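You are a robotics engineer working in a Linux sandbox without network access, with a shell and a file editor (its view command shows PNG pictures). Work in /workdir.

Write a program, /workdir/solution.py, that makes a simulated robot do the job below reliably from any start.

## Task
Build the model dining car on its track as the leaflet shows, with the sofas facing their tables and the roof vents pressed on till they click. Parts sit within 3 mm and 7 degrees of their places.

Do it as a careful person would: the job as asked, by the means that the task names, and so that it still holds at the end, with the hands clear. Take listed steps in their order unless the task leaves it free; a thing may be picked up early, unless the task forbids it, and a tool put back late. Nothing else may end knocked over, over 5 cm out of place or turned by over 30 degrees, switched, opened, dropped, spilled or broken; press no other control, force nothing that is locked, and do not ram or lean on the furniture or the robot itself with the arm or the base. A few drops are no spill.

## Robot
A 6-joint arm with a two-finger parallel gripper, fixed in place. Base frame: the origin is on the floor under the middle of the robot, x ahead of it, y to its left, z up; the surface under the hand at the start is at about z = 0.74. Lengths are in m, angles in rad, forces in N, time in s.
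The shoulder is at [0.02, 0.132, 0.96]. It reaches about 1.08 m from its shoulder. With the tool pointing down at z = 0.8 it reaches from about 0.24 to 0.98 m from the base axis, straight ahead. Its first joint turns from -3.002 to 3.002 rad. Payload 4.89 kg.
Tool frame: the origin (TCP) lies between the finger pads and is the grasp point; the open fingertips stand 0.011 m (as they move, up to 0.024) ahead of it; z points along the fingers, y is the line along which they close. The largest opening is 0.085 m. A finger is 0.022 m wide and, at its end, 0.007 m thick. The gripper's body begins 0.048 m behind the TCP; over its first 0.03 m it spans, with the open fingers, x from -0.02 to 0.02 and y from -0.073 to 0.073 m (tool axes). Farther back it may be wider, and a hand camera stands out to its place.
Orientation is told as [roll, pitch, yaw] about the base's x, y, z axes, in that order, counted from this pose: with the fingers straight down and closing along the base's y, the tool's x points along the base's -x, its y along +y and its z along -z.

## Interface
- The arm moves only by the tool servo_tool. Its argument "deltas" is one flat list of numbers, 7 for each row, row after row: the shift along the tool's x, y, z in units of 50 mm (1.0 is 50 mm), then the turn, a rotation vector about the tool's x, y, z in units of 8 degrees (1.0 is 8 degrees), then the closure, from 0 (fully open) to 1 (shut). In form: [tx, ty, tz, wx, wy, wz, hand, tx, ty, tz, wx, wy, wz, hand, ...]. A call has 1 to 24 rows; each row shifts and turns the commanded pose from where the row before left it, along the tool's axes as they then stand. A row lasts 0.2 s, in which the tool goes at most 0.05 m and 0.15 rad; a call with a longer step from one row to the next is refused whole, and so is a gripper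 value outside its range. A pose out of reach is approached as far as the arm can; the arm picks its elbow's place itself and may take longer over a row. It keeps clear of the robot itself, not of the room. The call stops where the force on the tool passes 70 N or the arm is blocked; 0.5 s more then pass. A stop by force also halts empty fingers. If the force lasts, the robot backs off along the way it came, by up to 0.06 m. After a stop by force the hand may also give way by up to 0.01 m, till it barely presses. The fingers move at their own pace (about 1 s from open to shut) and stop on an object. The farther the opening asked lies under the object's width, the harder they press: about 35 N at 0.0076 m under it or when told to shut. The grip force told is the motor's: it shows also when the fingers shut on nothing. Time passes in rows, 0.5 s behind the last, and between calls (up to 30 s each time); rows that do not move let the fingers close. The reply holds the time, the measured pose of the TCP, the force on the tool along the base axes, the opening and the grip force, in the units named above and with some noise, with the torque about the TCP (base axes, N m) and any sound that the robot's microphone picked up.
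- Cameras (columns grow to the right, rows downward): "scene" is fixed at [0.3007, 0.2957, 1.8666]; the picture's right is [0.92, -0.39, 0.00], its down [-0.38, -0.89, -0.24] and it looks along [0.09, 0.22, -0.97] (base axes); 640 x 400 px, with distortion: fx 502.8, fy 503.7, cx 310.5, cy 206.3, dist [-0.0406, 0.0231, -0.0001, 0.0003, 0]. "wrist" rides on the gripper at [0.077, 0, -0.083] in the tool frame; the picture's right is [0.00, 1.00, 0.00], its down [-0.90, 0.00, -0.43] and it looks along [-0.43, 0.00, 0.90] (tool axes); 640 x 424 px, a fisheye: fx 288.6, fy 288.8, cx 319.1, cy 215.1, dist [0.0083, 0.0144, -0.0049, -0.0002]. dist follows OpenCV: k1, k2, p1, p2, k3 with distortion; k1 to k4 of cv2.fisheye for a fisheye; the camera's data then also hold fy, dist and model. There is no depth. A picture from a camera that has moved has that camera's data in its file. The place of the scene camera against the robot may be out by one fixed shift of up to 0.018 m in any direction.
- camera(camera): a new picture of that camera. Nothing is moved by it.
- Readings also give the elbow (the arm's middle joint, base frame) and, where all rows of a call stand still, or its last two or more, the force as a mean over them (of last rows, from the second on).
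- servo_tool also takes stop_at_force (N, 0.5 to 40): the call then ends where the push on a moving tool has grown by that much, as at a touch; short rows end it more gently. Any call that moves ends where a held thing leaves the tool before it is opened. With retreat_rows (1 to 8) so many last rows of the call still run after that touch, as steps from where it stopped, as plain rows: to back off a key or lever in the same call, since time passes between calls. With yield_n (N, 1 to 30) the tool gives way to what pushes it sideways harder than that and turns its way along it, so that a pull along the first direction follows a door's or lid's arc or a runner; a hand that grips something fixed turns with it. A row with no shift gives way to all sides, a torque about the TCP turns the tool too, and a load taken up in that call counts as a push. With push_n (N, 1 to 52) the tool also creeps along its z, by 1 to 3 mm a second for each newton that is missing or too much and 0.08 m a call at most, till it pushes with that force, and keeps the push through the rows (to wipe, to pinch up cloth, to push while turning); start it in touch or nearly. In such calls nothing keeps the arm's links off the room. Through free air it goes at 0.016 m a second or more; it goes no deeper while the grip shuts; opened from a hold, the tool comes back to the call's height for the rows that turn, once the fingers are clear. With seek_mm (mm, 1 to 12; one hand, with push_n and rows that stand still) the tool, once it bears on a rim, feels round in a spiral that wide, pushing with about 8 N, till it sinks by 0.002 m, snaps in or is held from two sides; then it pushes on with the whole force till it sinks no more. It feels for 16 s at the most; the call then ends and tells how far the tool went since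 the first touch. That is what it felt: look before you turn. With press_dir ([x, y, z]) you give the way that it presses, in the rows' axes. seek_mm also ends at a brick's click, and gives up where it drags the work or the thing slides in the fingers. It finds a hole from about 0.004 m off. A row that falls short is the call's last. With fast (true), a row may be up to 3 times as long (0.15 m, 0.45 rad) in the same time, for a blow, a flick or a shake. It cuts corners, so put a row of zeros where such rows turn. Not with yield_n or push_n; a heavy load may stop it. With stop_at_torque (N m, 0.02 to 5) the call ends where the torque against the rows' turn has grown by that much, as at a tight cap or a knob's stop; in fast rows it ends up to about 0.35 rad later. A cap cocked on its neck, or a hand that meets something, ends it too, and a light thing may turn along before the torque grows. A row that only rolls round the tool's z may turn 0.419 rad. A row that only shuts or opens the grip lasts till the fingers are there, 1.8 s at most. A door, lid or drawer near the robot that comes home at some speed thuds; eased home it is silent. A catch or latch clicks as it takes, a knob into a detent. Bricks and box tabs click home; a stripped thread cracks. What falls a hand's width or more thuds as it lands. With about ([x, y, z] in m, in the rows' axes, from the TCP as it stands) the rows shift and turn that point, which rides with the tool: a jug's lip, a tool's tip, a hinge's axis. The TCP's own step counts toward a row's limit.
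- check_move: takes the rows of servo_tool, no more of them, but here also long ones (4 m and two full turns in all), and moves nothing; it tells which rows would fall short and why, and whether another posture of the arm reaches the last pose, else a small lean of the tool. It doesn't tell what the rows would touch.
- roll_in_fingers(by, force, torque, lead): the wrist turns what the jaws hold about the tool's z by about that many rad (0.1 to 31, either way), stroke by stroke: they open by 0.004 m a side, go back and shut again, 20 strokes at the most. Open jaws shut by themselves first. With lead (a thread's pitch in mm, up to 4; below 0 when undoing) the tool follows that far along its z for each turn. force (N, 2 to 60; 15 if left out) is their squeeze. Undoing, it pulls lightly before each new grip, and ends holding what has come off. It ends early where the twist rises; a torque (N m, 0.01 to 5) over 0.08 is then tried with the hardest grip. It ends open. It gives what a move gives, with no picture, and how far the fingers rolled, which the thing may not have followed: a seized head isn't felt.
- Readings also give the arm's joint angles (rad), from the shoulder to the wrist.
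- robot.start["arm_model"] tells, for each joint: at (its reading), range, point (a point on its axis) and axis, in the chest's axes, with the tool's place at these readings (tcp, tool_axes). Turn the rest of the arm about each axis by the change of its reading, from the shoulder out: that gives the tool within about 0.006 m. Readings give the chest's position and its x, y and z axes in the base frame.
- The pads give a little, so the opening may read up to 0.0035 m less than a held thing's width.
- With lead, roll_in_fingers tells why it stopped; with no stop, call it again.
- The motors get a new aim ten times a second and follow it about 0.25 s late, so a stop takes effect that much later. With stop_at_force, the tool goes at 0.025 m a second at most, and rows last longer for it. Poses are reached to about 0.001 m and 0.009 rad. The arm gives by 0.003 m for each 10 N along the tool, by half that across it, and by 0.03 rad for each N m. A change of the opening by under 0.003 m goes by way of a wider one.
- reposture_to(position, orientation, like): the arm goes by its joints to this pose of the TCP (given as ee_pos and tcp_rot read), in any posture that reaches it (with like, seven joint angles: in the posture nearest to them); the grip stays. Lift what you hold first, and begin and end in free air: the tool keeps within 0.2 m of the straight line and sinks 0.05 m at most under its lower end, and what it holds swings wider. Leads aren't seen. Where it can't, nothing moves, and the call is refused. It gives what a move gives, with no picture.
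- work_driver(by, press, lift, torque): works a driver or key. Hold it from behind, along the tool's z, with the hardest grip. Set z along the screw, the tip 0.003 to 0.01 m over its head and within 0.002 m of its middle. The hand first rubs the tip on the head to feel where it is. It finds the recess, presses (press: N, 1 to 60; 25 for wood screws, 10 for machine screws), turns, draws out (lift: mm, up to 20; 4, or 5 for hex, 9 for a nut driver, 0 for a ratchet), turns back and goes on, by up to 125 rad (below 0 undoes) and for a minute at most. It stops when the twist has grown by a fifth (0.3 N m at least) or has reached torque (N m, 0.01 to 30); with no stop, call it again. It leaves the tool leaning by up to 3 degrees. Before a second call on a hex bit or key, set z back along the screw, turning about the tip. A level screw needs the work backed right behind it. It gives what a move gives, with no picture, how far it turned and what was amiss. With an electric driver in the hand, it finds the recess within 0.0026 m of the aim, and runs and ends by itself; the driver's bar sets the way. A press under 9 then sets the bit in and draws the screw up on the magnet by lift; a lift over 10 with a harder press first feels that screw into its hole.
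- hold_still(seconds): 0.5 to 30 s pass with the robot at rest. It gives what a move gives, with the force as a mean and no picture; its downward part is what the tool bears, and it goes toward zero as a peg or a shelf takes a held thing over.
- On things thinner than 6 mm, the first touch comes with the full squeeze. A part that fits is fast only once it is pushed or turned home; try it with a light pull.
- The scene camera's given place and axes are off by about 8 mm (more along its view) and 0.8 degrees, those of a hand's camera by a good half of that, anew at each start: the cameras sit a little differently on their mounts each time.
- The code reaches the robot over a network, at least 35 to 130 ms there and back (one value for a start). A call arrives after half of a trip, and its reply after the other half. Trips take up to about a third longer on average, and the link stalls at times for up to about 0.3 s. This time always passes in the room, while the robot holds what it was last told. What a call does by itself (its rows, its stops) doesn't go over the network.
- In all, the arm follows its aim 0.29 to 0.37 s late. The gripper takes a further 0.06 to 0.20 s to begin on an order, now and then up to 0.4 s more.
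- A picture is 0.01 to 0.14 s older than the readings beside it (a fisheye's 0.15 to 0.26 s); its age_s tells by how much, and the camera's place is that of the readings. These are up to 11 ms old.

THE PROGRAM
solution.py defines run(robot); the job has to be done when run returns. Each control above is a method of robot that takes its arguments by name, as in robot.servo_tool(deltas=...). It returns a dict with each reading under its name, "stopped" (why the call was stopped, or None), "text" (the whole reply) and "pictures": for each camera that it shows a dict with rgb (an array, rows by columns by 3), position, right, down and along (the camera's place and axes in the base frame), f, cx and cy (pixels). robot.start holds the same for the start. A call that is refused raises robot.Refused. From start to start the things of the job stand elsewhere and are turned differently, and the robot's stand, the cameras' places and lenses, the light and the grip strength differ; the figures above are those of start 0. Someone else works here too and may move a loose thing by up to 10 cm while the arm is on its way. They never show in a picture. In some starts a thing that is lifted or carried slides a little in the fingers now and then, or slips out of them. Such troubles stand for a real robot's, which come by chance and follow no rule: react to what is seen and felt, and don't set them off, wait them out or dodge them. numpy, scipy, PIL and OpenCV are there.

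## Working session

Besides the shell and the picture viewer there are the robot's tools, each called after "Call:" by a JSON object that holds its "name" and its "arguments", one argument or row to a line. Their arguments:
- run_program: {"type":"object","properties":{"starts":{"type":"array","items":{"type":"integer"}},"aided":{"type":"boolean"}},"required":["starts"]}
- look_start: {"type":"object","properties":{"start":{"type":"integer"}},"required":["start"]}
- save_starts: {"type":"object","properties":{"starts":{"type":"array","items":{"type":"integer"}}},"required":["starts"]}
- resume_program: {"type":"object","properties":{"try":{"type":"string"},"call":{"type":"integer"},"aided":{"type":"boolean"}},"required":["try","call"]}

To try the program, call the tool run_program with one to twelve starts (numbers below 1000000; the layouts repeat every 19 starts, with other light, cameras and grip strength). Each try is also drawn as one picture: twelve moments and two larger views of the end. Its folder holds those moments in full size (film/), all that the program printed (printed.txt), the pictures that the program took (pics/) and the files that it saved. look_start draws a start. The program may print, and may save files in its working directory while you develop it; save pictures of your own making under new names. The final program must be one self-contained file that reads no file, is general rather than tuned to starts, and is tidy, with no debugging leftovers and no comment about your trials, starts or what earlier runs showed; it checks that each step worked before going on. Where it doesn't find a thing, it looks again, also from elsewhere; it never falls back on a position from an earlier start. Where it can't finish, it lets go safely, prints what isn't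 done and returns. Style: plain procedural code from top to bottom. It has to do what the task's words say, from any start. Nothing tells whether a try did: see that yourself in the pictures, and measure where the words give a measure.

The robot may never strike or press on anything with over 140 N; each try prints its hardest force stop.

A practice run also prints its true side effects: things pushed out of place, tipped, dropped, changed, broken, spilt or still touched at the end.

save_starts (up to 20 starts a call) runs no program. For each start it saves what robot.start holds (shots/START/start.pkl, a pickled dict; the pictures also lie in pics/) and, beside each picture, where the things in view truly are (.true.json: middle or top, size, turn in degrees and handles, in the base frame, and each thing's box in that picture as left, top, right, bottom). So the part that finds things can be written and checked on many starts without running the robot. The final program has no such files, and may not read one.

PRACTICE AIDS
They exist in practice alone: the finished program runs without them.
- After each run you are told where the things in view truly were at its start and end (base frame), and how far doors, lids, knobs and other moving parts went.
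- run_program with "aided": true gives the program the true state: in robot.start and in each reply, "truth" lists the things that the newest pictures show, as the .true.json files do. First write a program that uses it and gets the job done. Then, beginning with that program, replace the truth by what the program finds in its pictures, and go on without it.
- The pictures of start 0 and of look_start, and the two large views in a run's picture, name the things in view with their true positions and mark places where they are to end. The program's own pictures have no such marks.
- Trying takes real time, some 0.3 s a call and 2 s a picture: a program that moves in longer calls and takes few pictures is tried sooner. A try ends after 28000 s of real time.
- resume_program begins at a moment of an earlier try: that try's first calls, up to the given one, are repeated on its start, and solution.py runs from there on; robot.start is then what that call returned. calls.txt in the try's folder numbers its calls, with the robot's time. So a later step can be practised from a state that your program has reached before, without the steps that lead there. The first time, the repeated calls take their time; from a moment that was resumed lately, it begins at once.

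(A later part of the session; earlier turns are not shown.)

```bash
cd /workdir/dev/src; cat a_shapes.py; cat ../off.py; cat /tmp/k9.py
```

```text
"""Build the model dining car on its track, part by part, as the leaflet shows.

Lengths are in millimetres and poses are 4 x 4 matrices in the base frame. The dict
`cell` holds the robot, its last reading and the things found on the table. Parts are
found by colour and outline in the hand camera's pictures, then measured by fitting the
edges of their shapes.
"""
from functools import lru_cache
from itertools import islice, product

import cv2
import numpy as np
from scipy.ndimage import maximum_filter1d
from scipy.spatial import ConvexHull, cKDTree
from scipy.spatial.transform import Rotation


# ---------------------------------------------------------------- poses

def rigid(shift=(0, 0, 0), turn=(0, 0, 0)):
    pose = np.eye(4)
    pose[:3, :3] = Rotation.from_rotvec(turn).as_matrix()
    pose[:3, 3] = shift
    return pose


def at(x=0.0, y=0.0, z=0.0, yaw=0.0):
    return rigid((x, y, z), (0, 0, yaw))


def apply(pose, points):
    return np.asarray(points, float) @ pose[:3, :3].T + pose[:3, 3]


def inverse(pose):
    return np.linalg.inv(pose)


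def turn_of(pose):
    return Rotation.from_matrix(pose[:3, :3]).as_rotvec()


def heading(vector):
    return np.arctan2(vector[1], vector[0])


def wrap(angle):
    return (angle + np.pi) % (2 * np.pi) - np.pi


def tool_pose(position, yaw, tilt=0.0):
    """The tool with its camera facing along yaw and its fingers tilted that way."""
    return at(*position, yaw) @ rigid(turn=(0, np.pi - tilt, 0))


def yaw_and_tilt(tool):
    return heading(tool[:3, 1]) - np.pi / 2, np.arctan2(-tool[2, 0], -tool[2, 2])


# ---------------------------------------------------------------- shapes

def solid(colour, corners):
    """A convex solid: its corners, faces and edges with the normals on both sides."""
    corners = np.array(corners, float)
    hull = ConvexHull(corners)
    normals = hull.equations[:, :3]
    edges = np.array([(face[k - 1], face[k - 2], i, j)
                      for i, face in enumerate(hull.simplices)
                      for k, j in enumerate(hull.neighbors[i])
                      if j > i and normals[i] @ normals[j] < 0.9999])
    return dict(colour=colour, corners=corners, triangles=corners[hull.simplices],
                planes=np.unique(hull.equations.round(6), axis=0),
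                ends=corners[edges[:, :2]], normals=normals[edges[:, 2:]])


def block(colour, length, width, bottom, top, x=0.0, y=0.0, bevel=0.0):
    half = np.array([length, width, top - bottom]) / 2
    signs = np.array([(i, j, k) for i in (-1, 1) for j in (-1, 1) for k in (-1, 1)])
    corners = np.vstack([signs * (half - bevel * (1 - axis)) for axis in np.eye(3)])
    return solid(colour, np.unique(corners, axis=0) + (x, y, (top + bottom) / 2))


def turned(colour, profile, x=0.0):
    angles = np.arange(20) * np.pi / 10
    return solid(colour, [(x + r * np.cos(a), r * np.sin(a), z) for r, z in profile for a in angles])


def sheet(height):
    """The leaflet up to this height; it leans back by 30 degrees."""
    return solid(WHITE, [(210 * s, y + 0.577 * z, z) for s in BOTH for y in (0, 4) for z in (0, height)])


def surface_points(solids, spacing):
    points = []
    for a, b, c in np.vstack([part['triangles'] for part in solids]):
        n = int(max(np.linalg.norm(b - a), np.linalg.norm(c - a)) / spacing * 1.5) + 1
        u, v = np.mgrid[:n + 1, :n + 1].reshape(2, -1, 1) / n
        points.append((a + u * (b - a) + v * (c - a))[(u + v)[:, 0] < 1.001])
    points = np.vstack(points)
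    return points[np.unique((points // spacing), axis=0, return_index=True)[1]]


def wall(y=0.0, z=0.0):
    """A window wall: its two rails, its end panels and the pillars between its windows."""
    pieces = [(261.6, 42.5, 49.6, 0), (261.6, 0, 20, 0),
              *((length, 0, 49.6, x * s) for length, x in ((25.6, 118), (21, 28.5)) for s in BOTH)]
    return [block(PURPLE, length, 4.15, z + bottom, z + top, x, y, 0.55) for length, bottom, top, x in pieces]


def rack(*slots):
    """The rack with walls in these of its slots."""
    base = block(TAN, 279.7, 83.9, 0, RACK_TOP)
    return shape([TAN, BROWN, PURPLE], [RED], [base, *(part for y in slots for part in wall(y, RACK_Z))],
                 outline=[base, *(block(PURPLE, 262, 4, RACK_Z, 56, y=y) for y in slots)])


def shape(main, others, solids, outline=None):
    """A thing that stands on z = 0: its main and other colours, its solids, and those it is found by."""
    corners = np.vstack([part['corners'] for part in solids])
    radius = np.hypot(corners[:, 0], corners[:, 1]).max()
    return dict(main=main, colours=main + others, solids=solids, outline=outline or solids,
                corners=corners, radius=radius, height=corners[:, 2].max(),
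                cloud=np.vstack([corners, surface_points(solids, 3 + radius / 50)]))


HIDDEN, GREEN, DARK, GREY, WHITE, TAN, BROWN, BLUE, PURPLE, BRASS, RED = range(11)
BOTH = (1, -1)
PIN_X, ROD_X, SLOT_X, SLOT_Y = 112, 137.5, 5.7, 23.55
RACK_Y, RACK_Z, RACK_TOP = 25, 6, 19.4

SHAPES = dict(
    track=shape([BROWN], [TAN, BRASS, GREY, WHITE], [
        block(BROWN, 349.6, 89.3, 0, 17.2, bevel=2.3),
        *(block(TAN, 7.8, 57.8, 16, 17.8, x=18 * i) for i in range(-9, 10)),
        *(block(GREY, 339.5, 3.2, 17.5, 20.9, y=17.5 * s) for s in BOTH),
        *(block(BRASS, 19.6, 11.8, 15, 32.9, x=PIN_X * s, bevel=1.2) for s in BOTH)]),
    bogie=shape([DARK], [GREY, BRASS], [
        block(DARK, 65.7, 45.8, 19.7, 21.8),
        block(DARK, 65.5, 28.6, 4.4, 21),
        *(block(DARK, 59.5, 2, 8.1, 21, y=21.5 * s) for s in BOTH),
        turned(BRASS, [(3.9, 21), (3.9, 28.5), (2.3, 30.2)])]),
    floor=shape([TAN], [BROWN, BRASS], [
        block(TAN, 299.6, 57.7, 0, 9.8),
        *(block(BROWN, 4.8, 17.7, 8, 14.9, x=x, bevel=1) for x in (-98, -72, -46, 0, 46, 72, 98)),
        *(block(BROWN, 5.8, 33.7, 8, 15.1, x=ROD_X * s, bevel=1) for s in BOTH),
        *(block(DARK, 9.4, 9.4, 9, 9.82, x=PIN_X * s) for s in BOTH),
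        *(turned(BRASS, [(2.9, 9), (2.9, 81.2), (1.7, 83)], x=ROD_X * s) for s in BOTH)]),
    counter=shape([RED], [BRASS, BROWN], [
        block(RED, 21.6, 35.7, 0, 23.9, bevel=0.55), block(DARK, 5.8, 18.8, -0.02, 1),
        turned(BRASS, [(5.9, 23), (5.9, 34.9), (2.5, 38.5)])]),
    table=shape([WHITE], [GREY], [
        block(WHITE, 23.7, 35.7, 19.3, 21.3, bevel=0.7),
        block(WHITE, 11.7, 33.6, 0, 20), block(DARK, 5.8, 18.8, -0.02, 1)]),
    sofa=shape([BLUE], [], [
        block(BLUE, 17.9, 35.8, 0, 13.1, bevel=0.7), block(DARK, 5.8, 18.8, -0.02, 1),
        block(BLUE, 5.5, 35.4, 10, 28.8, x=-5.95, bevel=1)]),
    end=shape([PURPLE], [DARK, GREY], [
        block(PURPLE, 18.1, 57.8, 0, 49.9, x=-3.35),
        block(PURPLE, 24.8, 41.9, 0, 49.9),
        *(block(PURPLE, 24.8, 2.8, 0, 49.9, y=27.5 * s) for s in BOTH),
        block(DARK, 7, 7, 49, 49.92), block(DARK, 7, 35, -0.02, 1),
        block(DARK, 5, 24.4, 2.4, 44, x=-14)]),
    wall=shape([PURPLE], [], wall()),
    roof=shape([WHITE], [], [
        solid(WHITE, [(152.9 * i, y * j, z) for i in BOTH for j in BOTH
                      for y, z in ((28.75, 0), (28.75, 8.1), (22.5, 12.4), (10.5, 14.75))]),
        *(turned(DARK, [(3.9, 14), (3.9, 14.77)], x=ROD_X * s) for s in BOTH)]),
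    vent=shape([BRASS], [TAN], [turned(BRASS, [(8.55, 0), (8.55, 10.65), (3.9, 14.9)])]),
    rack=rack(RACK_Y, -RACK_Y), empty_rack=rack(),
    leaflet=shape([WHITE], [GREY, TAN, BROWN, PURPLE, RED, BLUE], [sheet(257), block(WHITE, 420, 150, 0, 4, y=75)],
                  outline=[sheet(110)]),
)


def finger_reach(gap):
    """How far the fingertips stand ahead of the TCP at this opening."""
    return np.sqrt(57.15 ** 2 - (gap / 2 - 5.5) ** 2) - 32.85


@lru_cache
def hand_solids(gap):
    """Fingers, links, body, camera and wrist in the tool frame."""
    inner, tip = gap / 2, finger_reach(gap)
    pad = [(11, inner, tip), (11, inner + 7.5, tip), (11, inner, tip - 38), (11, inner + 10, tip - 38)]
    knuckle = [(9, inner + 12, tip - 10), (14, inner + 1, tip - 38), (14, inner + 31, tip - 46),
               (14, inner + 31, tip - 56), (14, inner + 1, tip - 56)]
    links = [(20, inner + 2, tip - 39), (20, inner + 14, tip - 39), (14, inner + 31, tip - 50),
             (14, 64 + inner / 6, -60), (14, 64 + inner / 6, -90), (20, 5, -90), (20, 5, -70)]
    return [*(solid(DARK, [(x * i, y * s, z) for x, y, z in outline for i in BOTH])
              for outline in (pad, knuckle, links) for s in BOTH),
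            block(DARK, 76, 90, -150, -63), block(DARK, 60, 50, -125, -74, x=68),
            block(DARK, 100, 100, -300, -80)]


def cast(solids, eye, rays):
    """For each ray, the first hit as a multiple of its length, with the colour and normal there."""
    depth, colour, normal = np.full(len(rays), np.inf), np.full(len(rays), HIDDEN), np.zeros_like(rays)
    for part in solids:
        planes = part['planes']
        slope = rays @ planes[:, :3].T
        crossing = -(planes[:, :3] @ eye + planes[:, 3]) / np.where(slope == 0, 1e-12, slope)
        entering = np.where(slope < 0, crossing, -np.inf)
        enter, leave = entering.max(1), np.where(slope < 0, np.inf, crossing).min(1)
        hit = (enter > 0) & (enter < leave) & (enter < depth)
        depth[hit], colour[hit], normal[hit] = enter[hit], part['colour'], planes[entering[hit].argmax(1), :3]
    return depth, colour, normal


# offline helpers: loads the program's source into this namespace
import sys,time,glob,pickle,json; sys.path.insert(0,'/workdir/dev')
for _f in sorted(glob.glob('/workdir/dev/src/[a-y]*.py')): exec(compile(open(_f).read(),_f,'exec'))
import cam
np.set_printoptions(precision=2,suppress=True,linewidth=200)
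FIX0=rigid((.12,.29,-6.45),(-2.4e-3,-6.37e-3,3.44e-3))
def toolof(r):
    t=at(*np.array(r['ee_pos'])*1000); t[:3,:3]=Rotation.from_euler('xyz',r['tcp_rot']).as_matrix()@np.diag([-1,1,-1]); return t
MOUNT=rigid((77,0,-83),np.array([-348.6,-348.8,1543.8])/1000)
def newcell(r,fix=np.eye(4),gap=85): return {'mount':MOUNT,'held':None,'tool':toolof(r),'gap':gap,'camera fix':fix,'table':740.,'things':[],'table tone':np.array([-.2,-.35,4.4])}
COL=np.array([(0,0,0),(0,110,0),(70,70,70),(150,150,150),(255,255,255),(230,190,130),(120,60,20),(0,60,255),(200,0,255),(255,230,0),(255,0,0)],np.uint8)
def draw(cell,pic,things,z=1,im=None,col=(0,255,255)):
    if im is None: im=cv2.resize((255*(pic['image']/255.)**.65).astype(np.uint8),None,fx=z,fy=z,interpolation=cv2.INTER_CUBIC)
    for t in things:
        p,_,_=visible_edges(SHAPES[t['kind']]['solids'],apply(inverse(t['pose']),camera_pose(cell,pic)[:3,3]))
        for u in (project(cell,pic,apply(t['pose'],p))+.5)*z-.5: cv2.circle(im,(int(u[0]*16),int(u[1]*16)),8+2*z,col,-1,cv2.LINE_AA,4)
    return im
def grid(n,a,k=3):
    a=a+[a[0]*0]*(-len(a)%k); cam.save(n,np.vstack([np.hstack(a[i:i+k]) for i in range(0,len(a),k)]))
def xya(p): return np.array([p[0,3],p[1,3],p[2,3],np.degrees(heading(p[:3,0]))])
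KIND={'bogie':'bogie','carriage floor':'floor','model sofa':'sofa','model table':'table','model counter':'counter','carriage end':'end','window wall':'wall','carriage roof':'roof','roof vent':'vent'}
def loadp(run,n):
    d=pickle.load(open(glob.glob(f'/workdir/runs/{run}/p{n:03d}.pkl')[0],'rb')); d['shot']['rgb']=cv2.imdecode(d['shot']['rgb'],1); cell=d['cell']; cell['truth']=d['truth']; cell['calls']=d['calls']; cell.setdefault('mount',MOUNT)
    return cell,prepare_picture(cell,d['shot']),d['shot']
def v6(p): return np.r_[p[:3,3],turn_of(p)*1000]
def errdraw(cell,pic,thing,pose=None,z=3,box=None,size=600):
    pose=thing['pose'] if pose is None else pose
    e=find_edges(cell,pic,thing,pose,1.5); r,_=edge_errors(cell,e,pose,pose); uv=project(cell,pic,apply(pose,e['points']))
    ctr=(uv.min(0)+uv.max(0))/2 if box is None else np.array(box)
    if z is None: z=size/(np.ptp(uv,axis=0).max()+24)
    M=np.array([[z,0,size/2-z*ctr[0]],[0,z,size/2-z*ctr[1]]])
    im=cv2.warpAffine((255*(pic['image']/255.)**.6).astype(np.uint8),M,(size,size),flags=cv2.INTER_CUBIC)
    for u,x,w in zip(uv,r,e['weights']):
        p=M@[*u,1]; cv2.circle(im,(int(p[0]*16),int(p[1]*16)),20,(0,0,255) if w<0.1 else (0,255,255) if abs(x)<0.4 else (255,0,0),-1,cv2.LINE_AA,4)
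    return im
exec(open('/workdir/dev/off.py').read())
ims=[]; last=None
for n in range(1,186):
    d=pickle.load(open(f'/workdir/runs/042_start145/p{n:03d}.pkl','rb'))
    for x in d['truth'] or []:
        if x['name']=='slotted rack' and (x['centre'],x['yaw'])!=last: last=(x['centre'],x['yaw']); print(n,last)
for n in (93,94,97,101,102,103,104,105,106):
    c,p,_=loadp('042_start145',n); im=draw(c,p,[t for t in c['things'] if t['kind'] in ('empty_rack','wall')]); cv2.putText(im,f'p{n}',(10,20),0,.6,(255,255,0),2); ims.append(im)
grid('/tmp/a.png',ims,3)
```

```bash
cd /workdir/dev/src; cat b_vision.py; grep -n "def forget" -A30 c_motion.py; grep -n "def obstacle_points" -A14 c_motion.py; grep -n "def nearest_of" -A8 *.py
```

```text
# ---------------------------------------------------------------- pictures

# Colour, then log(red / green), log(blue / green) and log(brightness), all against the table's.
PALETTE = np.array([
    (GREEN, 0.0, 0.0, 0.0), (GREEN, 0.03, 0.0, -0.7),
    (DARK, 0.23, 0.29, -0.5), (DARK, 0.2, 0.22, -1.0), (DARK, 0.1, 0.06, -1.6),
    (GREY, 0.23, 0.24, 0.05), (WHITE, 0.25, 0.19, 0.6),
    (TAN, 0.45, -0.05, 0.25), (TAN, 0.46, -0.13, -0.15),
    (BROWN, 0.48, 0.07, -0.45), (BROWN, 0.4, 0.16, -0.15), (BROWN, 0.45, -0.25, -1.1),
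    (BLUE, -0.05, 0.63, -0.4), (BLUE, -0.24, 0.55, -1.0), (BLUE, 0.03, 0.5, 0.0),
    (PURPLE, 0.72, 0.78, -0.7), (PURPLE, 0.45, 0.54, 0.0), (PURPLE, 0.56, 0.57, -1.3),
    (BRASS, 0.45, -0.5, 0.2), (BRASS, 0.42, -0.85, -0.6),
    (RED, 1.25, 0.1, -0.6), (RED, 0.85, 0.12, -0.1)])


def colour_labels(cell, image):
    logs = np.log(cv2.GaussianBlur(image, (0, 0), 0.7) + 4)
    tones = np.dstack([logs[..., 0] - logs[..., 1], logs[..., 2] - logs[..., 1], logs.mean(2)])
    greenish = (tones[..., 0] < -0.08) & (tones[..., 1] < -0.2) & (image[..., 1] > 55)
    if greenish.mean() > 0.03:
        cell['table tone'] = np.median(tones[greenish], axis=0)
    tones = (tones - cell['table tone']) * (1, 1, 0.3)
    samples = PALETTE[:, 1:] * (1, 1, 0.3)
    nearest = ((samples ** 2).sum(1) - 2 * tones @ samples.T).argmin(2)
    return PALETTE[nearest, 0].astype(np.uint8)


def given_pose(shot):
    pose = at(*np.array(shot['position']) * 1000)
    pose[:3, :3] = Rotation.from_matrix(np.array([shot['right'], shot['down'], shot['along']]).T).as_matrix()
    return pose


def prepare_picture(cell, shot):
    """A hand camera's picture with its colour labels; what the hand covers is HIDDEN."""
    image, given = shot['rgb'].astype(np.float32), given_pose(shot)
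    picture = dict(image=image, given=given, tool=given @ inverse(cell['mount']), hand=hand_solids(cell['gap'])[:7],
                   focal=np.array([shot['f'], shot['fy']]), centre=np.array([shot['cx'], shot['cy']]),
                   dist=shot['dist'], labels=colour_labels(cell, image))
    rows, columns = np.indices(image.shape[:2])
    hidden = (np.hypot(columns - shot['cx'], rows - shot['cy']) > 1.08 * shot['f']).astype(np.uint8)
    for part in picture['hand']:
        outline = np.linspace(part['ends'][:, 0], part['ends'][:, 1], 6).reshape(-1, 3)
        pixels = project(cell, picture, apply(picture['tool'], outline))
        cv2.fillConvexPoly(hidden, cv2.convexHull(pixels.astype(np.int32)), 1)
    picture['labels'][cv2.dilate(hidden, np.ones((5, 5))) > 0] = HIDDEN
    return picture


def unshaded(picture):
    """The picture with its shadows and glints weakened."""
    image, grey = picture['image'], picture['image'].mean(2, keepdims=True)
    return dict(picture, image=150 * (image - grey) / (grey + 13) + image / 2)


def camera_pose(cell, picture):
    return picture['given'] @ cell['camera fix']


def fisheye(picture, points):
    off_axis = np.hypot(points[:, 0], points[:, 1]) + 1e-9
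    angle = np.arctan2(off_axis, points[:, 2])
    bent = angle * np.polyval([*picture['dist'][3::-1], 1], np.minimum(angle, 1.5) ** 2)
    return points[:, :2] * (bent / off_axis)[:, None] * picture['focal'] + picture['centre']


def project(cell, picture, points):
    return fisheye(picture, apply(inverse(camera_pose(cell, picture)), points))


def silhouette(cell, picture, thing, colours=None, margin=0):
    """The pixels that the thing covers, or only its solids of these colours."""
    mask = np.zeros(picture['labels'].shape, np.uint8)
    for part in SHAPES[thing['kind']]['solids']:
        if colours is None or part['colour'] in colours:
            for corners in part['triangles'] if len(part['triangles']) <= 44 else [part['corners']]:
                border = np.linspace(corners, np.roll(corners, 1, axis=0), 6).reshape(-1, 3)
                pixels = project(cell, picture, apply(thing['pose'], border))
                cv2.fillConvexPoly(mask, cv2.convexHull(pixels.round().astype(np.int32)), 1)
    return cv2.dilate(mask, None, iterations=margin) > 0


def plan_view(cell, picture, low, high, z, step):
    """The picture's labels on the level plane at z, between two corners."""
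    x, y = np.meshgrid(np.arange(low[0], high[0], step), np.arange(low[1], high[1], step))
    pixels = project(cell, picture, np.c_[x.ravel(), y.ravel(), np.full(x.size, z)])
    return cv2.remap(picture['labels'], pixels.reshape(*x.shape, 2).astype(np.float32), None,
                     cv2.INTER_NEAREST, borderValue=HIDDEN)


# ---------------------------------------------------------------- finding things by their outlines

def match_outline(cell, picture, kind, poses, reach):
    """Slide each pose level by up to reach till its outline covers the part's colours best.

    Returns (overlap, share of table around it, pose) for each pose, the best first.
    """
    model = SHAPES[kind]
    eye = camera_pose(cell, picture)[:3, 3]
    z = apply(poses[0], model['corners'])[:, 2].min() + 10
    step = 0.5 + model['radius'] / 80
    outlines = []
    for pose in poses:
        rays = [apply(pose, part['corners']) - eye for part in model['outline']]
        outlines.append([eye[:2] + ray[:, :2] * (z - eye[2]) / np.minimum(ray[:, 2:], -30) for ray in rays])
    extent = np.vstack([points for outline in outlines for points in outline])
    low, high = extent.min(0) - 9 * step, extent.max(0) + 9 * step
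    if (high - low).max() > 700 * step:
        return []
    labels = plan_view(cell, picture, low - reach, high + reach, z, step)
    own, table, seen = (layer.astype(np.float32) for layer in
                        (np.isin(labels, model['colours']), labels == GREEN, labels != HIDDEN))
    matches = []
    for pose, outline in zip(poses, outlines):
        inside = np.zeros(((high - low) / step).astype(int)[::-1], np.float32)
        for points in outline:
            cv2.fillConvexPoly(inside, cv2.convexHull(((points - low) / step * 8).astype(np.int32)), 1, shift=3)
        ring = cv2.dilate(inside, np.ones((15, 15))) - inside
        covered, area, spill = (cv2.matchTemplate(layer, mask, cv2.TM_CCORR)
                                for layer, mask in ((own, inside), (seen, inside), (own, ring)))
        overlap = covered / (area + spill + 0.25 * (inside.sum() - area) + 1)
        row, column = np.unravel_index(overlap.argmax(), overlap.shape)
        around = np.s_[row:row + ring.shape[0], column:column + ring.shape[1]]
        on_table = (table[around] * ring).sum() / ((seen[around] * ring).sum() + 1)
        matches.append((overlap[row, column], on_table, at(column * step - reach, row * step - reach) @ pose))
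    return sorted(matches, key=lambda match: -match[0])


def colour_blobs(cell, picture, kind):
    """Where on the table the picture shows about enough of the part's main colour."""
    model = SHAPES[kind]
    eye = camera_pose(cell, picture)[:3, 3]
    span = 1.7 * (eye[2] - cell['table'])
    step = span / 300
    labels = plan_view(cell, picture, eye - span, eye + span, cell['table'] + min(model['height'] / 2, 25), step)
    mask = np.isin(labels, model['main']).astype(np.uint8)
    join = int(model['radius'] / 12 / step) * 2 + 1
    mask = cv2.morphologyEx(cv2.morphologyEx(mask, cv2.MORPH_CLOSE, np.ones((join, join))),
                            cv2.MORPH_OPEN, np.ones((join + 2, join + 2)))
    _, blobs, stats, centres = cv2.connectedComponentsWithStats(mask)
    footprint = np.prod(np.ptp(model['corners'][:, :2], axis=0)) / step ** 2
    rim = cv2.dilate(blobs.astype(np.uint16), np.ones((9, 9))) * (mask == 0)
    beside_table = (np.bincount(rim[labels == GREEN], minlength=len(stats))
                    > 0.2 * np.bincount(rim[labels != HIDDEN], minlength=len(stats)))
    sized = (stats[:, 4] > 0.25 * footprint) & (stats[:, 4] < 5 * footprint)
    return eye[:2] - span + centres[1:][(sized & beside_table)[1:]] * step


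# ---------------------------------------------------------------- measuring things by their edges

def visible_edges(solids, eye):
    """Points about 2.5 pixels apart on the edges that show from eye, their directions and weights.

    The edges of the grey steel rails are left out: their glints would mislead.
    """
    ends, normals = (np.vstack([part[key] for part in solids if part['colour'] != GREY])
                     for key in ('ends', 'normals'))
    facing = np.einsum('ekj,ej->ek', normals, eye - ends[:, 0]) > 0
    sharp = (normals[:, 0] * normals[:, 1]).sum(1) < 0.5
    ends = ends[(facing[:, 0] != facing[:, 1]) | (facing.all(1) & sharp)]
    lengths = np.linalg.norm(ends[:, 1] - ends[:, 0], axis=1)
    counts = (115 * lengths / np.linalg.norm(ends.mean(1) - eye, axis=1) + 0.7).astype(int)
    edge = np.repeat(np.arange(len(ends)), counts)
    share = (np.arange(len(edge)) - (np.cumsum(counts) - counts)[edge] + 0.5) / counts[edge]
    points = ends[edge, 0] + share[:, None] * (ends[edge, 1] - ends[edge, 0])
    along = (ends[edge, 1] - ends[edge, 0]) / lengths[edge, None]
    aside = np.cross(points - eye, along) * 0.0003
    (depth_a, colour_a, normal_a), (depth_b, colour_b, normal_b) = (
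        cast(solids, eye, points - eye + aside * s) for s in BOTH)
    depth_a, depth_b = np.minimum(depth_a, 9), np.minimum(depth_b, 9)
    plain = (colour_a == colour_b) & ((normal_a * normal_b).sum(1) > 0.6) & (abs(depth_a - depth_b) < 0.02)
    shows = (np.maximum(depth_a, depth_b) > 0.995) & ~plain
    return points[shows], along[shows], np.where(colour_a == colour_b, 0.5, 1.0)[shows]


def unobstructed(cell, picture, thing, points):
    """Which points the hand and the other things leave in view."""
    eye = camera_pose(cell, picture)[:3, 3]
    clear = np.ones(len(points), bool)
    others = [(SHAPES[other['kind']]['solids'], other['pose']) for other in cell['things'] if other is not thing]
    for solids, pose in [(picture['hand'], picture['tool']), *others]:
        origin = apply(inverse(pose), eye)
        rays = apply(inverse(pose), points) - origin
        corners = np.vstack([part['corners'] for part in solids])
        with np.errstate(divide='ignore', invalid='ignore'):
            slabs = np.sort([(corners.min(0) - origin) / rays, (corners.max(0) - origin) / rays], axis=0)
        close = clear & (slabs[0].max(1) < np.minimum(slabs[1].min(1), 1))
        if close.any():
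            clear[close] = cast(solids, origin, rays[close])[0] > 0.995
    return clear


def find_edges(cell, picture, thing, pose, reach):
    """For points on the thing's edges, the edge that the picture shows within reach pixels.

    Points right beside a part in hand are left out: its outline would be taken for theirs.
    """
    eye = camera_pose(cell, picture)[:3, 3]
    points, along, weights = visible_edges(SHAPES[thing['kind']]['solids'], apply(inverse(pose), eye))
    pixels = project(cell, picture, apply(pose, points))
    use = ((pixels > 5) & (pixels < np.array(picture['labels'].shape[::-1]) - 6)).all(1)
    use &= np.linalg.norm((pixels - picture['centre']) / picture['focal'], axis=1) < 1.02
    use[use] = unobstructed(cell, picture, thing, apply(pose, points[use]))
    if cell['held'] and cell['held'] is not thing:
        columns, rows = pixels[use].round().astype(int).T
        use[use] = ~silhouette(cell, picture, cell['held'], margin=4)[rows, columns]
    if use.sum() < 8:
        return None
    points, pixels, weights = points[use], pixels[use], weights[use]
    tangents = project(cell, picture, apply(pose, points + 0.05 * along[use])) - pixels
    tangents /= np.linalg.norm(tangents, axis=1, keepdims=True)
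    normals = tangents[:, ::-1] * (-1, 1)
    offsets = np.arange(-reach - 1.5, reach + 1.6, 0.5)
    lines = pixels[:, None] + offsets[:, None] * normals[:, None]
    profile = sum(cv2.remap(picture['image'], (lines + s * tangents[:, None]).astype(np.float32), None,
                            cv2.INTER_CUBIC) for s in (-1, 0, 1)) / 3
    slope = np.linalg.norm(profile[:, 3:] - profile[:, :-3], axis=2)
    offsets = offsets[1:-4] + 0.75
    before, here, after = slope[:, :-2], slope[:, 1:-1], slope[:, 2:]
    merit = ((here > before) & (here >= after)) * np.sqrt(here) * np.exp(-0.5 * (offsets / reach) ** 2)
    best = np.arange(len(points)), merit.argmax(1)
    found = offsets[best[1]] + 0.25 * (before - after)[best] / np.minimum((before + after - 2 * here)[best], -1e-3)
    strength = np.clip((here[best] - 4) / 20, 0, 1) * (merit[best] > 0)
    return dict(picture=picture, points=points, normals=normals, weights=weights * strength,
                targets=pixels + np.clip(found, -2 * reach, 2 * reach)[:, None] * normals)


def edge_errors(cell, edges, pose, frame):
    """Pixel errors, and how they change as the thing moves in frame and as the camera fix does."""
    picture = edges['picture']
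    camera = camera_pose(cell, picture)
    seen = apply(inverse(camera) @ pose, edges['points'])
    errors, *nudged = (((fisheye(picture, seen + nudge) - edges['targets']) * edges['normals']).sum(1)
                       for nudge in np.vstack([np.zeros(3), 0.01 * np.eye(3)]))
    gradient = (np.array(nudged) - errors).T / 0.01
    framed = gradient @ camera[:3, :3].T @ frame[:3, :3]
    levers = apply(inverse(frame) @ pose, edges['points'])
    return errors, np.hstack([framed, np.cross(levers, framed), -gradient, -np.cross(seen, gradient)])


def adjust_pose(cell, edge_sets, pose, frame, spread, moved, scale):
    """Move the pose, and with twelve spreads the camera fix too, onto the edges found."""
    stiffness = 1 / (np.array(spread) + 1e-7) ** 2
    strength = np.concatenate([edges['weights'] for edges in edge_sets])
    for _ in range(2):
        errors, slopes = map(np.concatenate, zip(*(edge_errors(cell, edges, pose, frame) for edges in edge_sets)))
        slopes, change = slopes[:, :len(spread)], np.zeros(len(spread))
        for widen in (4, 2, 1, 1, 1):
            weighted = slopes.T * strength / (1 + ((errors + slopes @ change) / (scale * widen)) ** 2)
            change = -np.linalg.solve(weighted @ slopes + np.diag(stiffness), weighted @ errors + stiffness * moved)
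        pose = frame @ rigid(change[:3], change[3:6]) @ inverse(frame) @ pose
        if len(spread) > 6:
            cell['camera fix'] = cell['camera fix'] @ rigid(change[6:9], change[9:])
        moved = moved + change
    on_edge = np.minimum(4 * strength, 1) * (abs(errors + slopes @ change) < 0.7)
    return pose, moved, on_edge.mean()


def fit_edges(cell, pictures, thing, spread, reaches=(3, 2, 1.5), frame=None):
    """The thing's pose that fits its edges best, and the share of its edges that then show.

    spread tells how far it may shift and turn along the axes of frame; these are the
    base's axes at the thing's own origin unless given.
    """
    pose, moved, quality = thing['pose'], np.zeros(len(spread)), 0.0
    frame = at(*pose[:3, 3]) if frame is None else frame
    for reach in reaches:
        edge_sets = [edges for picture in pictures if (edges := find_edges(cell, picture, thing, pose, reach))]
        if not edge_sets:
            return thing['pose'], 0.0
        pose, moved, quality = adjust_pose(cell, edge_sets, pose, frame, spread, moved, max(0.3, reach / 5))
    return pose, quality


74:def forget(cell, thing):
75-    cell['things'] = [other for other in cell['things'] if other is not thing]
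76-
77-
78-def lose(cell, thing):
79-    """Note that the part has to be looked for afresh, however it lies, near where it last was."""
80-    forget(cell, thing)
81-    cell['lost'][thing['kind']] = thing['pose']
82-
83-
84-def note_reading(cell, reply):
85-    tool = at(*np.array(reply['ee_pos']) * 1000 + cell['reading offset'])
86-    tool[:3, :3] = Rotation.from_euler('xyz', reply['tcp_rot']).as_matrix() @ np.diag([-1, 1, -1])
87-    cell.update(tool=tool, aim=tool, gap=reply['finger_gap'] * 1000, moment=np.array(reply['moment']),
88-                force=np.array(reply.get('mean force') or reply['wrist_force']))
89-    cell['sounds'] += str(reply.get('heard', ''))
90-    if held := cell['held']:
91-        held['pose'] = tool @ held['in hand']
92-        if cell['gap'] < 0.4 * held['gap']:
93-            cell['held'] = None
94-            lose(cell, held)
95-            raise Mishap('it slipped out of the fingers')
96-
97-
98-def line(start, goal, step=40.0):
99-    """Poses from start to goal, turning the way that the last joint allows."""
100-    yaws = []
101-    for pose in (start, goal):
102-        about = neutral_yaw(pose[:3, 3]) - last_joint(pose)
103-        yaws.append(about + wrap(yaw_and_tilt(pose)[0] - about))
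104-    spin, shift = yaws[1] - yaws[0], goal[:3, 3] - start[:3, 3]
165:def obstacle_points(cell, but=None):
166-    clouds = [apply(thing['pose'], SHAPES[thing['kind']]['cloud'])
167-              for thing in cell['things'] if thing is not cell['held'] and thing is not but]
168-    return np.vstack([np.zeros((1, 3)), *clouds])
169-
170-
171-def distance_to(solids, pose, points):
172-    """About the least distance from the points to the solids, up to 30 mm; negative inside."""
173-    local, least = apply(inverse(pose), points[np.hypot(*(points[:, :2] - pose[:2, 3]).T) < 300]), 30.0
174-    for part in solids:
175-        close = ((local > part['corners'].min(0) - 30) & (local < part['corners'].max(0) + 30)).all(1)
176-        if close.any():
177-            least = min(least, (local[close] @ part['planes'][:, :3].T + part['planes'][:, 3]).max(1).min())
178-    return least
179-
d_tumbled.py:145:def nearest_of(cell, kind, pose, within=20):
d_tumbled.py-146-    near = [thing for thing in things_of(cell, kind) if apart(thing['pose'], pose) < within]
d_tumbled.py-147-    return min(near, key=lambda thing: apart(thing['pose'], pose), default=None)
d_tumbled.py-148-
d_tumbled.py-149-
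d_tumbled.py-150-def locate(cell, kind, last_pose):
d_tumbled.py-151-    """Look from three sides for a part that may lie any way up near this pose, and add it to the things."""
d_tumbled.py-152-    point = np.append(last_pose[:2, 3], cell['table'] + 20)
d_tumbled.py-153-    picture = overview(cell, point)
```

```bash
cd /workdir; OMP_NUM_THREADS=1 python /tmp/k9.py; dev/brief.sh 042_start145 12 60 | cut -c1-200; ls runs/042_start145 | grep -v '^p[0-9]'; cat dev/src/z_debug.py | head -150
```

```text
[436 922s] ===== step 12 wall (0, 23.55, 53, 0) real 893
[445 942s] found wall [285.93 848.4  746.67 134.86] tilt 0 TRUE d [ 0.1  0.6 -0.5] yaw -45.0 tilt 0
[445 942s] grip of 20 0.0s ('fit', [-225.0, -0.0], 4, 15, ([ 0.  ,  0.  , 55.19]), 'cost 1.4', 'stretch 772')
[452 955s] pick p094 gap 3.6 F [-0.27  0.07  0.02] [0.01 0.   0.44 0.   2.   0.  ] TRUE d [ 0.1  0.7 -0.5] yaw -45.0 tilt 0
[453 956s] TEST DROP wall [447.52 699.68 798.81 -44.9 ] track [-78.89  96.67  58.15] 14 23
[455 961s] MISHAP wall it slipped out of the fingers (next t19) tool [475.54 675.27 853.3  -44.9 ] line ['insert', 'travel', 'partial', 'set_opening', 'g', 'g', 'follow', 'note_reading', 'no
[470 998s] LOCATE p097-100 24s [475.51 675.46 797.67 -44.9 ] -> (([413.28, 696.43, 758.37, -55.13]), 'tilt 86', (1.4027741721748472), 'TRUE d [0.3 0.5 0. ] yaw -55.0 tilt 85')
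[470 998s] found wall [413.28 696.43 758.37 -55.13] tilt 86 TRUE d [0.3 0.5 0. ] yaw -55.0 tilt 85
[470 998s] grip of 106 0.2s ('SHIFT', [-235.0, 4.0], 49.6, 56.6, ([ 0.  , 14.84, 24.8 ]), 'cost -5.9', 'stretch 670')
[471 1008s]   at [473.94 707.17 974.6    7.83] [-172.    8.] F [0.17 0.06 0.07] gap 56.9 True
[472 1012s]   at [431.84 707.67 825.2  -55.1 ] [-235.    4.] F [ 0.09 -0.24  0.22] gap 56.9 True
[473 1014s]   at [433.64 706.67 791.5  -55.1 ] [-235.    4.] F [ 0.16 -0.2  -0.01] gap 56.9 True
[475 1016s]   at [432.24 707.57 791.7  -55.1 ] [-235.    4.] F [ 0.24  0.03 -0.21] gap 56.9 True
[476 1018s]   at [433.44 709.67 774.8  -55.1 ] [-235.    4.] F [ 0.01 -0.08 -0.24] gap 56.9 True
[477 1020s]   at [433.44 709.57 775.   -55.1 ] [-235.    4.] F [-0.03 -0.11  0.29] gap 49.6 True
[477 1020s] pick p101 gap 49.6 F [-0.03 -0.11  0.29] [-0.45  0.    0.24  0.   -1.78  0.  ] TRUE d [0.8 0.8 0. ] yaw -55.0 tilt 85
[487 1045s] set down [347.85 811.12 762.17 -45.14] tilt 90 track [-228.18  104.87   21.5 ]
[504 1083s] LOCATE p105-108 26s [347.85 811.12 762.17 -45.14] -> (([348.46, 812.3 , 759.24, -43.88]), 'tilt 103', (1.6304679292150612), 'TRUE d [ 0.4  0.9 -0.5] yaw 136.0 tilt 102')
[504 1083s] found wall [348.46 812.3  759.24 -43.88] tilt 103 TRUE d [ 0.4  0.9 -0.5] yaw 136.0 tilt 102
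[504 1083s] grip of 88 0.2s None
[504 1083s] MAKE ROOM wall [-228.59  106.13   18.57]
[504 1083s] way out [-56.62 -56.52   0.  ]
[504 1083s] way out [-56.62 -56.52   0.  ]
[505 1099s]   at [355.94 781.07 975.8  -21.  ] [-201.    9.] F [ 0.08 -0.14  0.02] gap 0.3 True
[507 1107s]   at [ 305.74  764.67  825.5  -180.  ] [ 0. 35.] F [-0.16 -0.12  0.13] gap 0.3 True
[508 1109s]   at [ 305.84  763.77  789.5  -179.94] [-0. 34.] F [ 0.08 -0.06 -0.02] gap 0.3 True
[509 1113s]   at [ 318.24  763.67  772.1  -179.94] [-0. 34.] F [ 0.03 -0.26 -0.02] gap 0.3 True
[510 1116s]   at [304.04 740.87 765.9  179.6 ] [-0. 35.] F [-0.2 -1.3  1. ] gap 0.3 False
[511 1118s]   at [278.24 740.17 802.5  179.6 ] [ 0. 35.] F [-0.3   0.11 -0.07] gap 0.3 True
[511 1118s] DRAGGED wall [348.46 812.3  759.24 -43.88] -> [291.84 755.78 759.24 -43.88] 29s
[528 1155s] LOCATE p111-114 35s [291.84 755.78 759.24 -43.88] -> (([348.95, 812.9 , 759.63, 136.49]), 'tilt 104', (1.5639753457849832), 'TRUE d [-0.2  0.4 -0.7] yaw 137.0 tilt 102')
[528 1155s] found wall [348.95 812.9  759.63 136.49] tilt 104 TRUE d [-0.2  0.4 -0.7] yaw 137.0 tilt 102
[528 1155s] grip of 88 0.2s None
[528 1155s] MAKE ROOM wall [-228.66  106.91   18.96]
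[528 1155s] way out [-56.62 -56.52   0.  ]
[528 1155s] way out [-56.62 -56.52   0.  ]
[529 1174s]   at [359.24 788.87 974.9   -9.89] [-190.    9.] F [ 0.02  0.06 -0.03] gap 0.0 True
[531 1181s]   at [ 282.84  780.27  824.9  -150.21] [30. 34.] F [0.13 0.14 0.26] gap 0.0 True
[532 1184s]   at [ 282.94  780.47  788.7  -150.21] [30. 34.] F [ 0.34  0.12 -0.1 ] gap 0.0 True
[533 1187s]   at [ 293.84  786.67  772.3  -150.21] [30. 34.] F [-0.16  0.29  0.18] gap 0.0 True
[534 1190s]   at [ 283.54  773.37  766.1  -150.61] [30. 36.] F [-0.4  0.5 -0.4] gap 0.0 False
[535 1192s]   at [ 262.04  760.47  803.   -150.72] [30. 35.] F [-0.11 -0.08 -0.19] gap 0.0 True
[535 1192s] DRAGGED wall [348.95 812.9  759.63 136.49] -> [292.34 756.38 759.63 136.49] 27s
[550 1227s] LOCATE p117-120 24s [292.34 756.38 759.63 136.49] -> (([350.2 , 814.09, 759.96, 137.31]), 'tilt 104', (1.5396796972827562), 'TRUE d [ 0.3  0.4 -0.8] yaw 137.0 tilt 103')
[550 1227s] found wall [350.2  814.09 759.96 137.31] tilt 104 TRUE d [ 0.3  0.4 -0.8] yaw 137.0 tilt 103
[550 1227s] grip of 88 0.1s None
[550 1227s] MAKE ROOM wall [-228.62  108.63   19.3 ]
[550 1227s] way out [-56.62 -56.52   0.  ]
[550 1227s] way out [-56.62 -56.52   0.  ]
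[551 1244s]   at [360.34 793.57 974.8   -3.82] [-184.    9.] F [0.11 0.34 0.14] gap 0.0 True
[552 1249s]   at [ 271.44  871.37  822.4  -120.01] [60. -0.] F [ 0.1  -0.08  0.08] gap 0.0 True
[553 1251s]   at [ 271.44  870.87  805.   -120.01] [60. -0.] F [ 0.01 -0.04 -0.12] gap 0.0 True
[554 1254s]   at [ 271.24  871.97  788.5  -120.01] [60. -0.] F [-0.6 -0.1  0.3] gap 0.0 False
[555 1260s]   at [ 221.64  822.47  767.9  -120.01] [60.  0.] F [3.1 1.  6.9] gap 0.0 False
[556 1262s]   at [ 220.84  822.37  809.3  -120.01] [60.  0.] F [0.03 0.   0.13] gap 0.0 True
[556 1262s] DRAGGED wall [350.2  814.09 759.96 137.31] -> [293.58 757.57 759.96 137.31] 29s
[573 1300s] LOCATE p123-126 26s [293.58 757.57 759.96 137.31] -> (([321.68, 801.8 , 742.74, 148.92]), 'tilt 90', (1.5815127198990502), 'TRUE d [ 0.1  0.4 -0.7] yaw 149.0 tilt 90')
[573 1300s] found wall [321.68 801.8  742.74 148.92] tilt 90 TRUE d [ 0.1  0.4 -0.7] yaw 149.0 tilt 90
[573 1300s] grip of 106 0.1s None
[573 1300s] MAKE ROOM wall [-240.08   79.76    2.08]
calls.txt
film
film.png
log.txt
m20.pkl
m21.pkl
m22.pkl
m23.pkl
m24.pkl
pics
printed.txt
s00.pkl
s01.pkl
s02.pkl
s03.pkl
s04.pkl
s05.pkl
s06.pkl
s07.pkl
s08.pkl
s09.pkl
s10.pkl
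s11.pkl
s12.pkl
solution.py
t01.pkl
t02.pkl
t03.pkl
t04.pkl
t05.pkl
t06.pkl
t07.pkl
t08.pkl
t09.pkl
t10.pkl
t11.pkl
t12.pkl
t13.pkl
t14.pkl
t15.pkl
t16.pkl
t17.pkl
t18.pkl
t19.pkl
t20.pkl
t21.pkl
t22.pkl
t23.pkl
t24.pkl
t25.pkl
t26.pkl
t27.pkl
t28.pkl
t29.pkl
t30.pkl
t31.pkl
t32.pkl



# ================= dev hooks (not in the final program)
import pickle as _pk, time as _tm, traceback as _tb
np.set_printoptions(precision=2, suppress=True, linewidth=220)
_D = dict(n=0, calls=0, t0=_tm.time(), truth=None, cell=None, clock=0, step=-1)
_NAME = dict(floor='carriage floor', sofa='model sofa', table='model table', counter='model counter', end='carriage end', wall='window wall', roof='carriage roof', vent='roof vent')
def _xya(p): return np.array([p[0, 3], p[1, 3], p[2, 3], np.degrees(heading(p[:3, 0]))])
def _v6(p): return np.r_[p[:3, 3], turn_of(p) * 1000]
_F = open('log.txt', 'w')
def LOG(*a): print('[%d %.0fs]' % (_D['calls'], _D['clock']), *a, flush=True, file=_F)
def _state(cell): return {k: v for k, v in cell.items() if k != 'robot'}
def REPORT(cell):
    LOG('fix', _v6(cell['camera fix']), cell['reading offset'], cell['mount'][:3, 3], 'table %.2f' % cell['table'], 'real %.0f' % (_tm.time() - _D['t0']))
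    for t in sorted(cell['things'], key=lambda t: t['kind']): print('   ', t['kind'], _xya(t['pose']), '%.2f' % t.get('score', 0), t['placed'], file=_F)
class _Robot:
    def __init__(s, r): s.r = r; s.start = r.start; s.Refused = r.Refused
    def __getattr__(s, n):
        f = getattr(s.r, n)
        def g(**k):
            try: q = f(**k)
            except s.Refused as e:
                LOG('REFUSED', e); _D['calls'] += 1; raise
            _D['calls'] += 1; _D['clock'] = q.get('clock', _D['clock'])
            if q.get('truth'): _D['truth'] = q['truth']
            if n != 'camera':
                if q.get('stopped') and (_D.get('seat') is None or 'as was asked' not in q['stopped']): LOG('STOPPED', q['stopped'], q['wrist_force'])
                if q.get('heard'): LOG('SOUND', q.get('heard'))
            return q
        return g
_note = note_reading
def note_reading(cell, reply): _D['cell'] = cell; _note(cell, reply)
_prep = prepare_picture
def prepare_picture(cell, shot):
    _D['n'] += 1; s = dict(shot); s['rgb'] = cv2.imencode('.png', shot['rgb'])[1]
    _pk.dump(dict(shot=s, cell=_state(cell), truth=_D['truth'], calls=_D['calls']), open('p%03d.pkl' % _D['n'], 'wb'))
    return _prep(cell, shot)
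_upd = update_things
def update_things(cell, picture):
    b = {id(t): t for t in cell['things']}; t0 = _tm.time(); _upd(cell, picture); a = {id(t): t for t in cell['things']}
    f = lambda t: '%s(%.0f,%.0f,%.0f|%.2f)' % (t['kind'], *_xya(t['pose'])[[0, 1, 3]], t.get('score', 0))
    LOG('p%03d' % _D['n'], _xya(cell['tool']).round(), '%.1fs' % (_tm.time() - t0), *['+' + f(t) for i, t in a.items() if i not in b], *['-' + f(t) for i, t in b.items() if i not in a])
_run = run
RESUME = None
DROPS = None
def run(robot):
    robot = _Robot(robot)
    _D['rng'] = np.random.default_rng(int(robot.start['pictures']['wrist']['rgb'].sum()) if 'wrist' in (robot.start.get('pictures') or {}) else 1)
    _D['drops'] = list(DROPS(_D['rng'])) if DROPS else []
    if _D['drops']: LOG('test drops at steps', _D['drops'])
    try:
        return _run(robot)
    except Exception: LOG('CRASH', _tb.format_exc()); raise
    finally: REPORT(_D['cell'])
def _done(c): return sum(t['placed'] and t['kind'] in GUIDES for t in c['things'])
def _wrap(name, before=None, after=None):
    f = globals()[name]
    def g(cell, *a, **k):
        b = before(cell, *a) if before else None
        r = f(cell, *a, **k)
        if after: after(cell, r, b, *a)
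        return r
    globals()[name] = g
def _near(t):
    return min([x for x in _D['truth'] or [] if x['name'] == _NAME.get(t['kind'], t['kind'])], key=lambda x: np.linalg.norm(np.array(x['centre']) * 1000 - t['pose'][:3, 3]), default=None)
def _truth(t):
    x = _near(t)
    if not x: return ''
    k = SHAPES[t['kind']]['corners']; mid = apply(t['pose'], (k.min(0) + k.max(0)) / 2)
    return 'TRUE d %s yaw %s tilt %s' % ((np.array(x['centre']) * 1000 - mid).round(1), x['yaw'], x['tilt'])
def _tilt(p): return 'tilt %.0f' % np.degrees(np.arccos(np.clip(p[2, 2], -1, 1)))
def _bi(c, k, p):
    if _D['step'] == STEPS.index((k, p)): return
    i = _D['step'] = STEPS.index((k, p)); LOG('===== step', i, k, p, 'real %.0f' % (_tm.time() - _D['t0']))
    _pk.dump(dict(cell=_state(c), calls=_D['calls'], n=_D['n']), open('s%02d.pkl' % i, 'wb'))
_try = try_part
def try_part(cell, kind, place):
    _bi(cell, kind, place); _D['seat'] = None; _D['all'] = False; _D['tries'] = _D.get('tries', 0) + 1
    _pk.dump(dict(cell=_state(cell), calls=_D['calls'], n=_D['n']), open('t%02d.pkl' % _D['tries'], 'wb'))
    try: return _try(cell, kind, place)
    except Mishap as e: LOG('MISHAP', kind, e, '(next t%02d)' % (_D['tries'] + 1), 'tool', _xya(cell['tool']), 'line', [f.name for f in _tb.extract_tb(e.__traceback__)][2:]); raise
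_wrap('prepare', None, lambda c, r, b: REPORT(c))
_wrap('find_part', None, lambda c, t, b, *a: LOG('found', t['kind'], _xya(t['pose']), _tilt(t['pose']), _truth(t)))
_wrap('locate', lambda c, *a: (_tm.time(), _D['n']), lambda c, t, b, k, p: LOG('LOCATE p%03d-%03d %.0fs' % (b[1] + 1, _D['n'], _tm.time() - b[0]), _xya(p), '->', (_xya(t['pose']), _tilt(t['pose']), t['score'], _truth(t)) if t else None))
_wrap('best_grip', lambda c, *a: _tm.time(), lambda c, r, b, t, g: g and not (c['held'] and c['held']['kind'] == 'wall') and LOG('grip of %d' % len(g), '%.1fs' % (_tm.time() - b), None if r is None else ('SHIFT' if r['rest'] is not None else 'SCOOP' if len(r['way']) > 1 else 'fit', np.degrees(yaw_and_tilt(r['pose'] @ r['way'][0])).round().tolist(), r['width'], r['opening'], r['tool'][:3, 3], 'cost %.1f' % r['cost'], 'stretch %.0f' % stretch(r['pose'] @ r['way'][0]))))
_wrap('set_down', lambda c: c['held'], lambda c, r, t: LOG('set down', _xya(t['pose']), _tilt(t['pose']), 'track', apply(inverse(c['track']['pose']), t['pose'][:3, 3])))
_wrap('pick_up', None, lambda c, r, b, t, g: LOG('pick p%03d' % _D['n'], 'gap %.1f' % c['gap'], 'F', c['force'], _v6(t['in hand'] @ g['tool']), _truth(t)))
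def _am(c, r, b, p):
    t = c['held']; d = _v6(t['in hand'] @ inverse(b))
    x = _near(t); k = SHAPES[t['kind']]['corners']; mid = apply(t['pose'], (k.min(0) + k.max(0)) / 2)
    LOG('in hand p%03d' % _D['n'], d, 'gap %.1f' % c['gap'], 'SLID' if abs(d[2]) > 1 else '', 'TRUE d %s tilt %s' % (p['tool'][:3, :3].T @ (np.array(x['centre']) * 1000 - mid), x['tilt']) if x else '')
_wrap('measure_in_hand', lambda c, p: c['held']['in hand'], _am)
_wrap('measure_car', lambda c, p: [(t, t['pose']) for t in c['things']], lambda c, r, b, p: LOG('car p%03d' % _D['n'], *['%s %s' % (t['kind'], _v6(inverse(q) @ t['pose'])[[0, 1, 5]]) for t, q in b if t['pose'] is not q]))
def _bw(c, seat, top): _D['seat'] = seat; return c['held']['in hand']
def _aw(c, r, b, *a): _D['seat'] = None; LOG('level wall', _v6(c['held']['in hand'] @ inverse(b)))
_wrap('level_wall', _bw, _aw)
def _bl(c, seat, e): _D['seat'] = _D['last seat'] = seat; LOG('hover', _v6(inverse(seat) @ c['held']['pose']), _truth(c['held']))
def _al(c, r, b, *a): _D['seat'] = None; LOG('lower ->', '%.2f' % r)
_wrap('lower', _bl, _al)
_wrap('press_home', lambda c: _D.update(seat=_D['last seat']), lambda c, r, b: _al(c, r, b))
def _af(c, r, b, *a):
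    s = _D.get('seat')
    if s is not None and c['held']: LOG('    ', _v6(inverse(s) @ c['held']['pose']), 'F', s[:3, :3].T @ c['force'], 'M', s[:3, :3].T @ c['moment'], '' if r else 'stop')
_wrap('follow', None, _af)
def _as(c, r, b, t, place):
    LOG('CHECK p%03d' % _D['n'], t['kind'], r, 'vs seat', _v6(inverse(seat_of(c, t['kind'], place)) @ t['pose'])[[0, 1, 5]], _truth(t))
_wrap('sits_well', None, _as)
_wrap('draw_out', lambda c: c['held']['pose'], lambda c, r, b: apart(b, c['held']['pose']) > 2 and LOG('DRAWN OUT', c['held']['pose'][:3, 3] - b[:3, 3]))
_wrap('ways_out', None, lambda c, r, b, *a: LOG('way out', r[0]))
def _ad(c, r, b, t): _D['all'] = False; LOG('DRAGGED', t['kind'], _xya(t['pose']), '->', _xya(c['lost'][t['kind']]), '%.0fs' % (_tm.time() - b))
_wrap('drag_clear', lambda c, t: _D.update(all=True) or _tm.time(), _ad)
_wrap('follow', None, lambda c, r, b, *a: _D.get('all') and LOG('  at', _xya(c['tool']), np.degrees(yaw_and_tilt(c['tool'])).round(), 'F', c['force'], 'gap %.1f' % c['gap'], r))
_wrap('pick_up', lambda c, t, g: _D.update(all=t['kind'] == 'wall' and t['pose'][2, 2] < 0.9), lambda c, *a: _D.update(all=False))
_insert = insert
def insert(cell, kind, place):
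    if _D['step'] in _D['drops']:
        _D['drops'].remove(_D['step']); rows = int(_D['rng'].integers(5, 15))
        goal = at(z=GUIDES[kind][0] + 12) @ seat_of(cell, kind, place) @ inverse(cell['held']['in hand'])
        real = follow
        def partial(cell, poses, **k):
            globals()['follow'] = real
            n = int(_D['rng'].integers(4, len(poses))); m = max(n - 12, 0)
            if m: real(cell, poses[:m], rest=0)
            leg = poses[m:n + 1]; p = poses[n - 2] @ cell['held']['in hand']
            LOG('TEST DROP', kind, _xya(p), 'track', apply(inverse(cell['track']['pose']), p[:3, 3]), n, len(poses))
            steps = [inverse(a) @ b for a, b in zip([cell['aim'], *leg], leg)]
            wide = float(np.clip(1 - (cell['gap'] + 12) / 85.3, 0, 1))
            rows = [[*s[:3, 3] / 50, *turn_of(s) / np.radians(8), wide if i >= len(steps) - 3 else 1.0] for i, s in enumerate(steps)]
            note_reading(cell, cell['robot'].servo_tool(deltas=np.ravel(rows).tolist()))
            set_opening(cell, 0); raise Mishap('test drop failed')
        globals()['follow'] = partial
        travel(cell, goal)
    return _insert(cell, kind, place)

_wrap('check_furniture', lambda c, p: len(steps_left(c)), lambda c, r, b, p: b != len(steps_left(c)) and LOG('UNDONE p%03d' % _D['n'], steps_left(c)[0]))
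_wrap('make_room', lambda c, t, s: LOG('MAKE ROOM', t['kind'], apply(inverse(c['track']['pose']), t['pose'][:3, 3])) or _pk.dump(dict(cell=_state(c), thing=t), open('m%02d.pkl' % _D['tries'], 'wb')))
```

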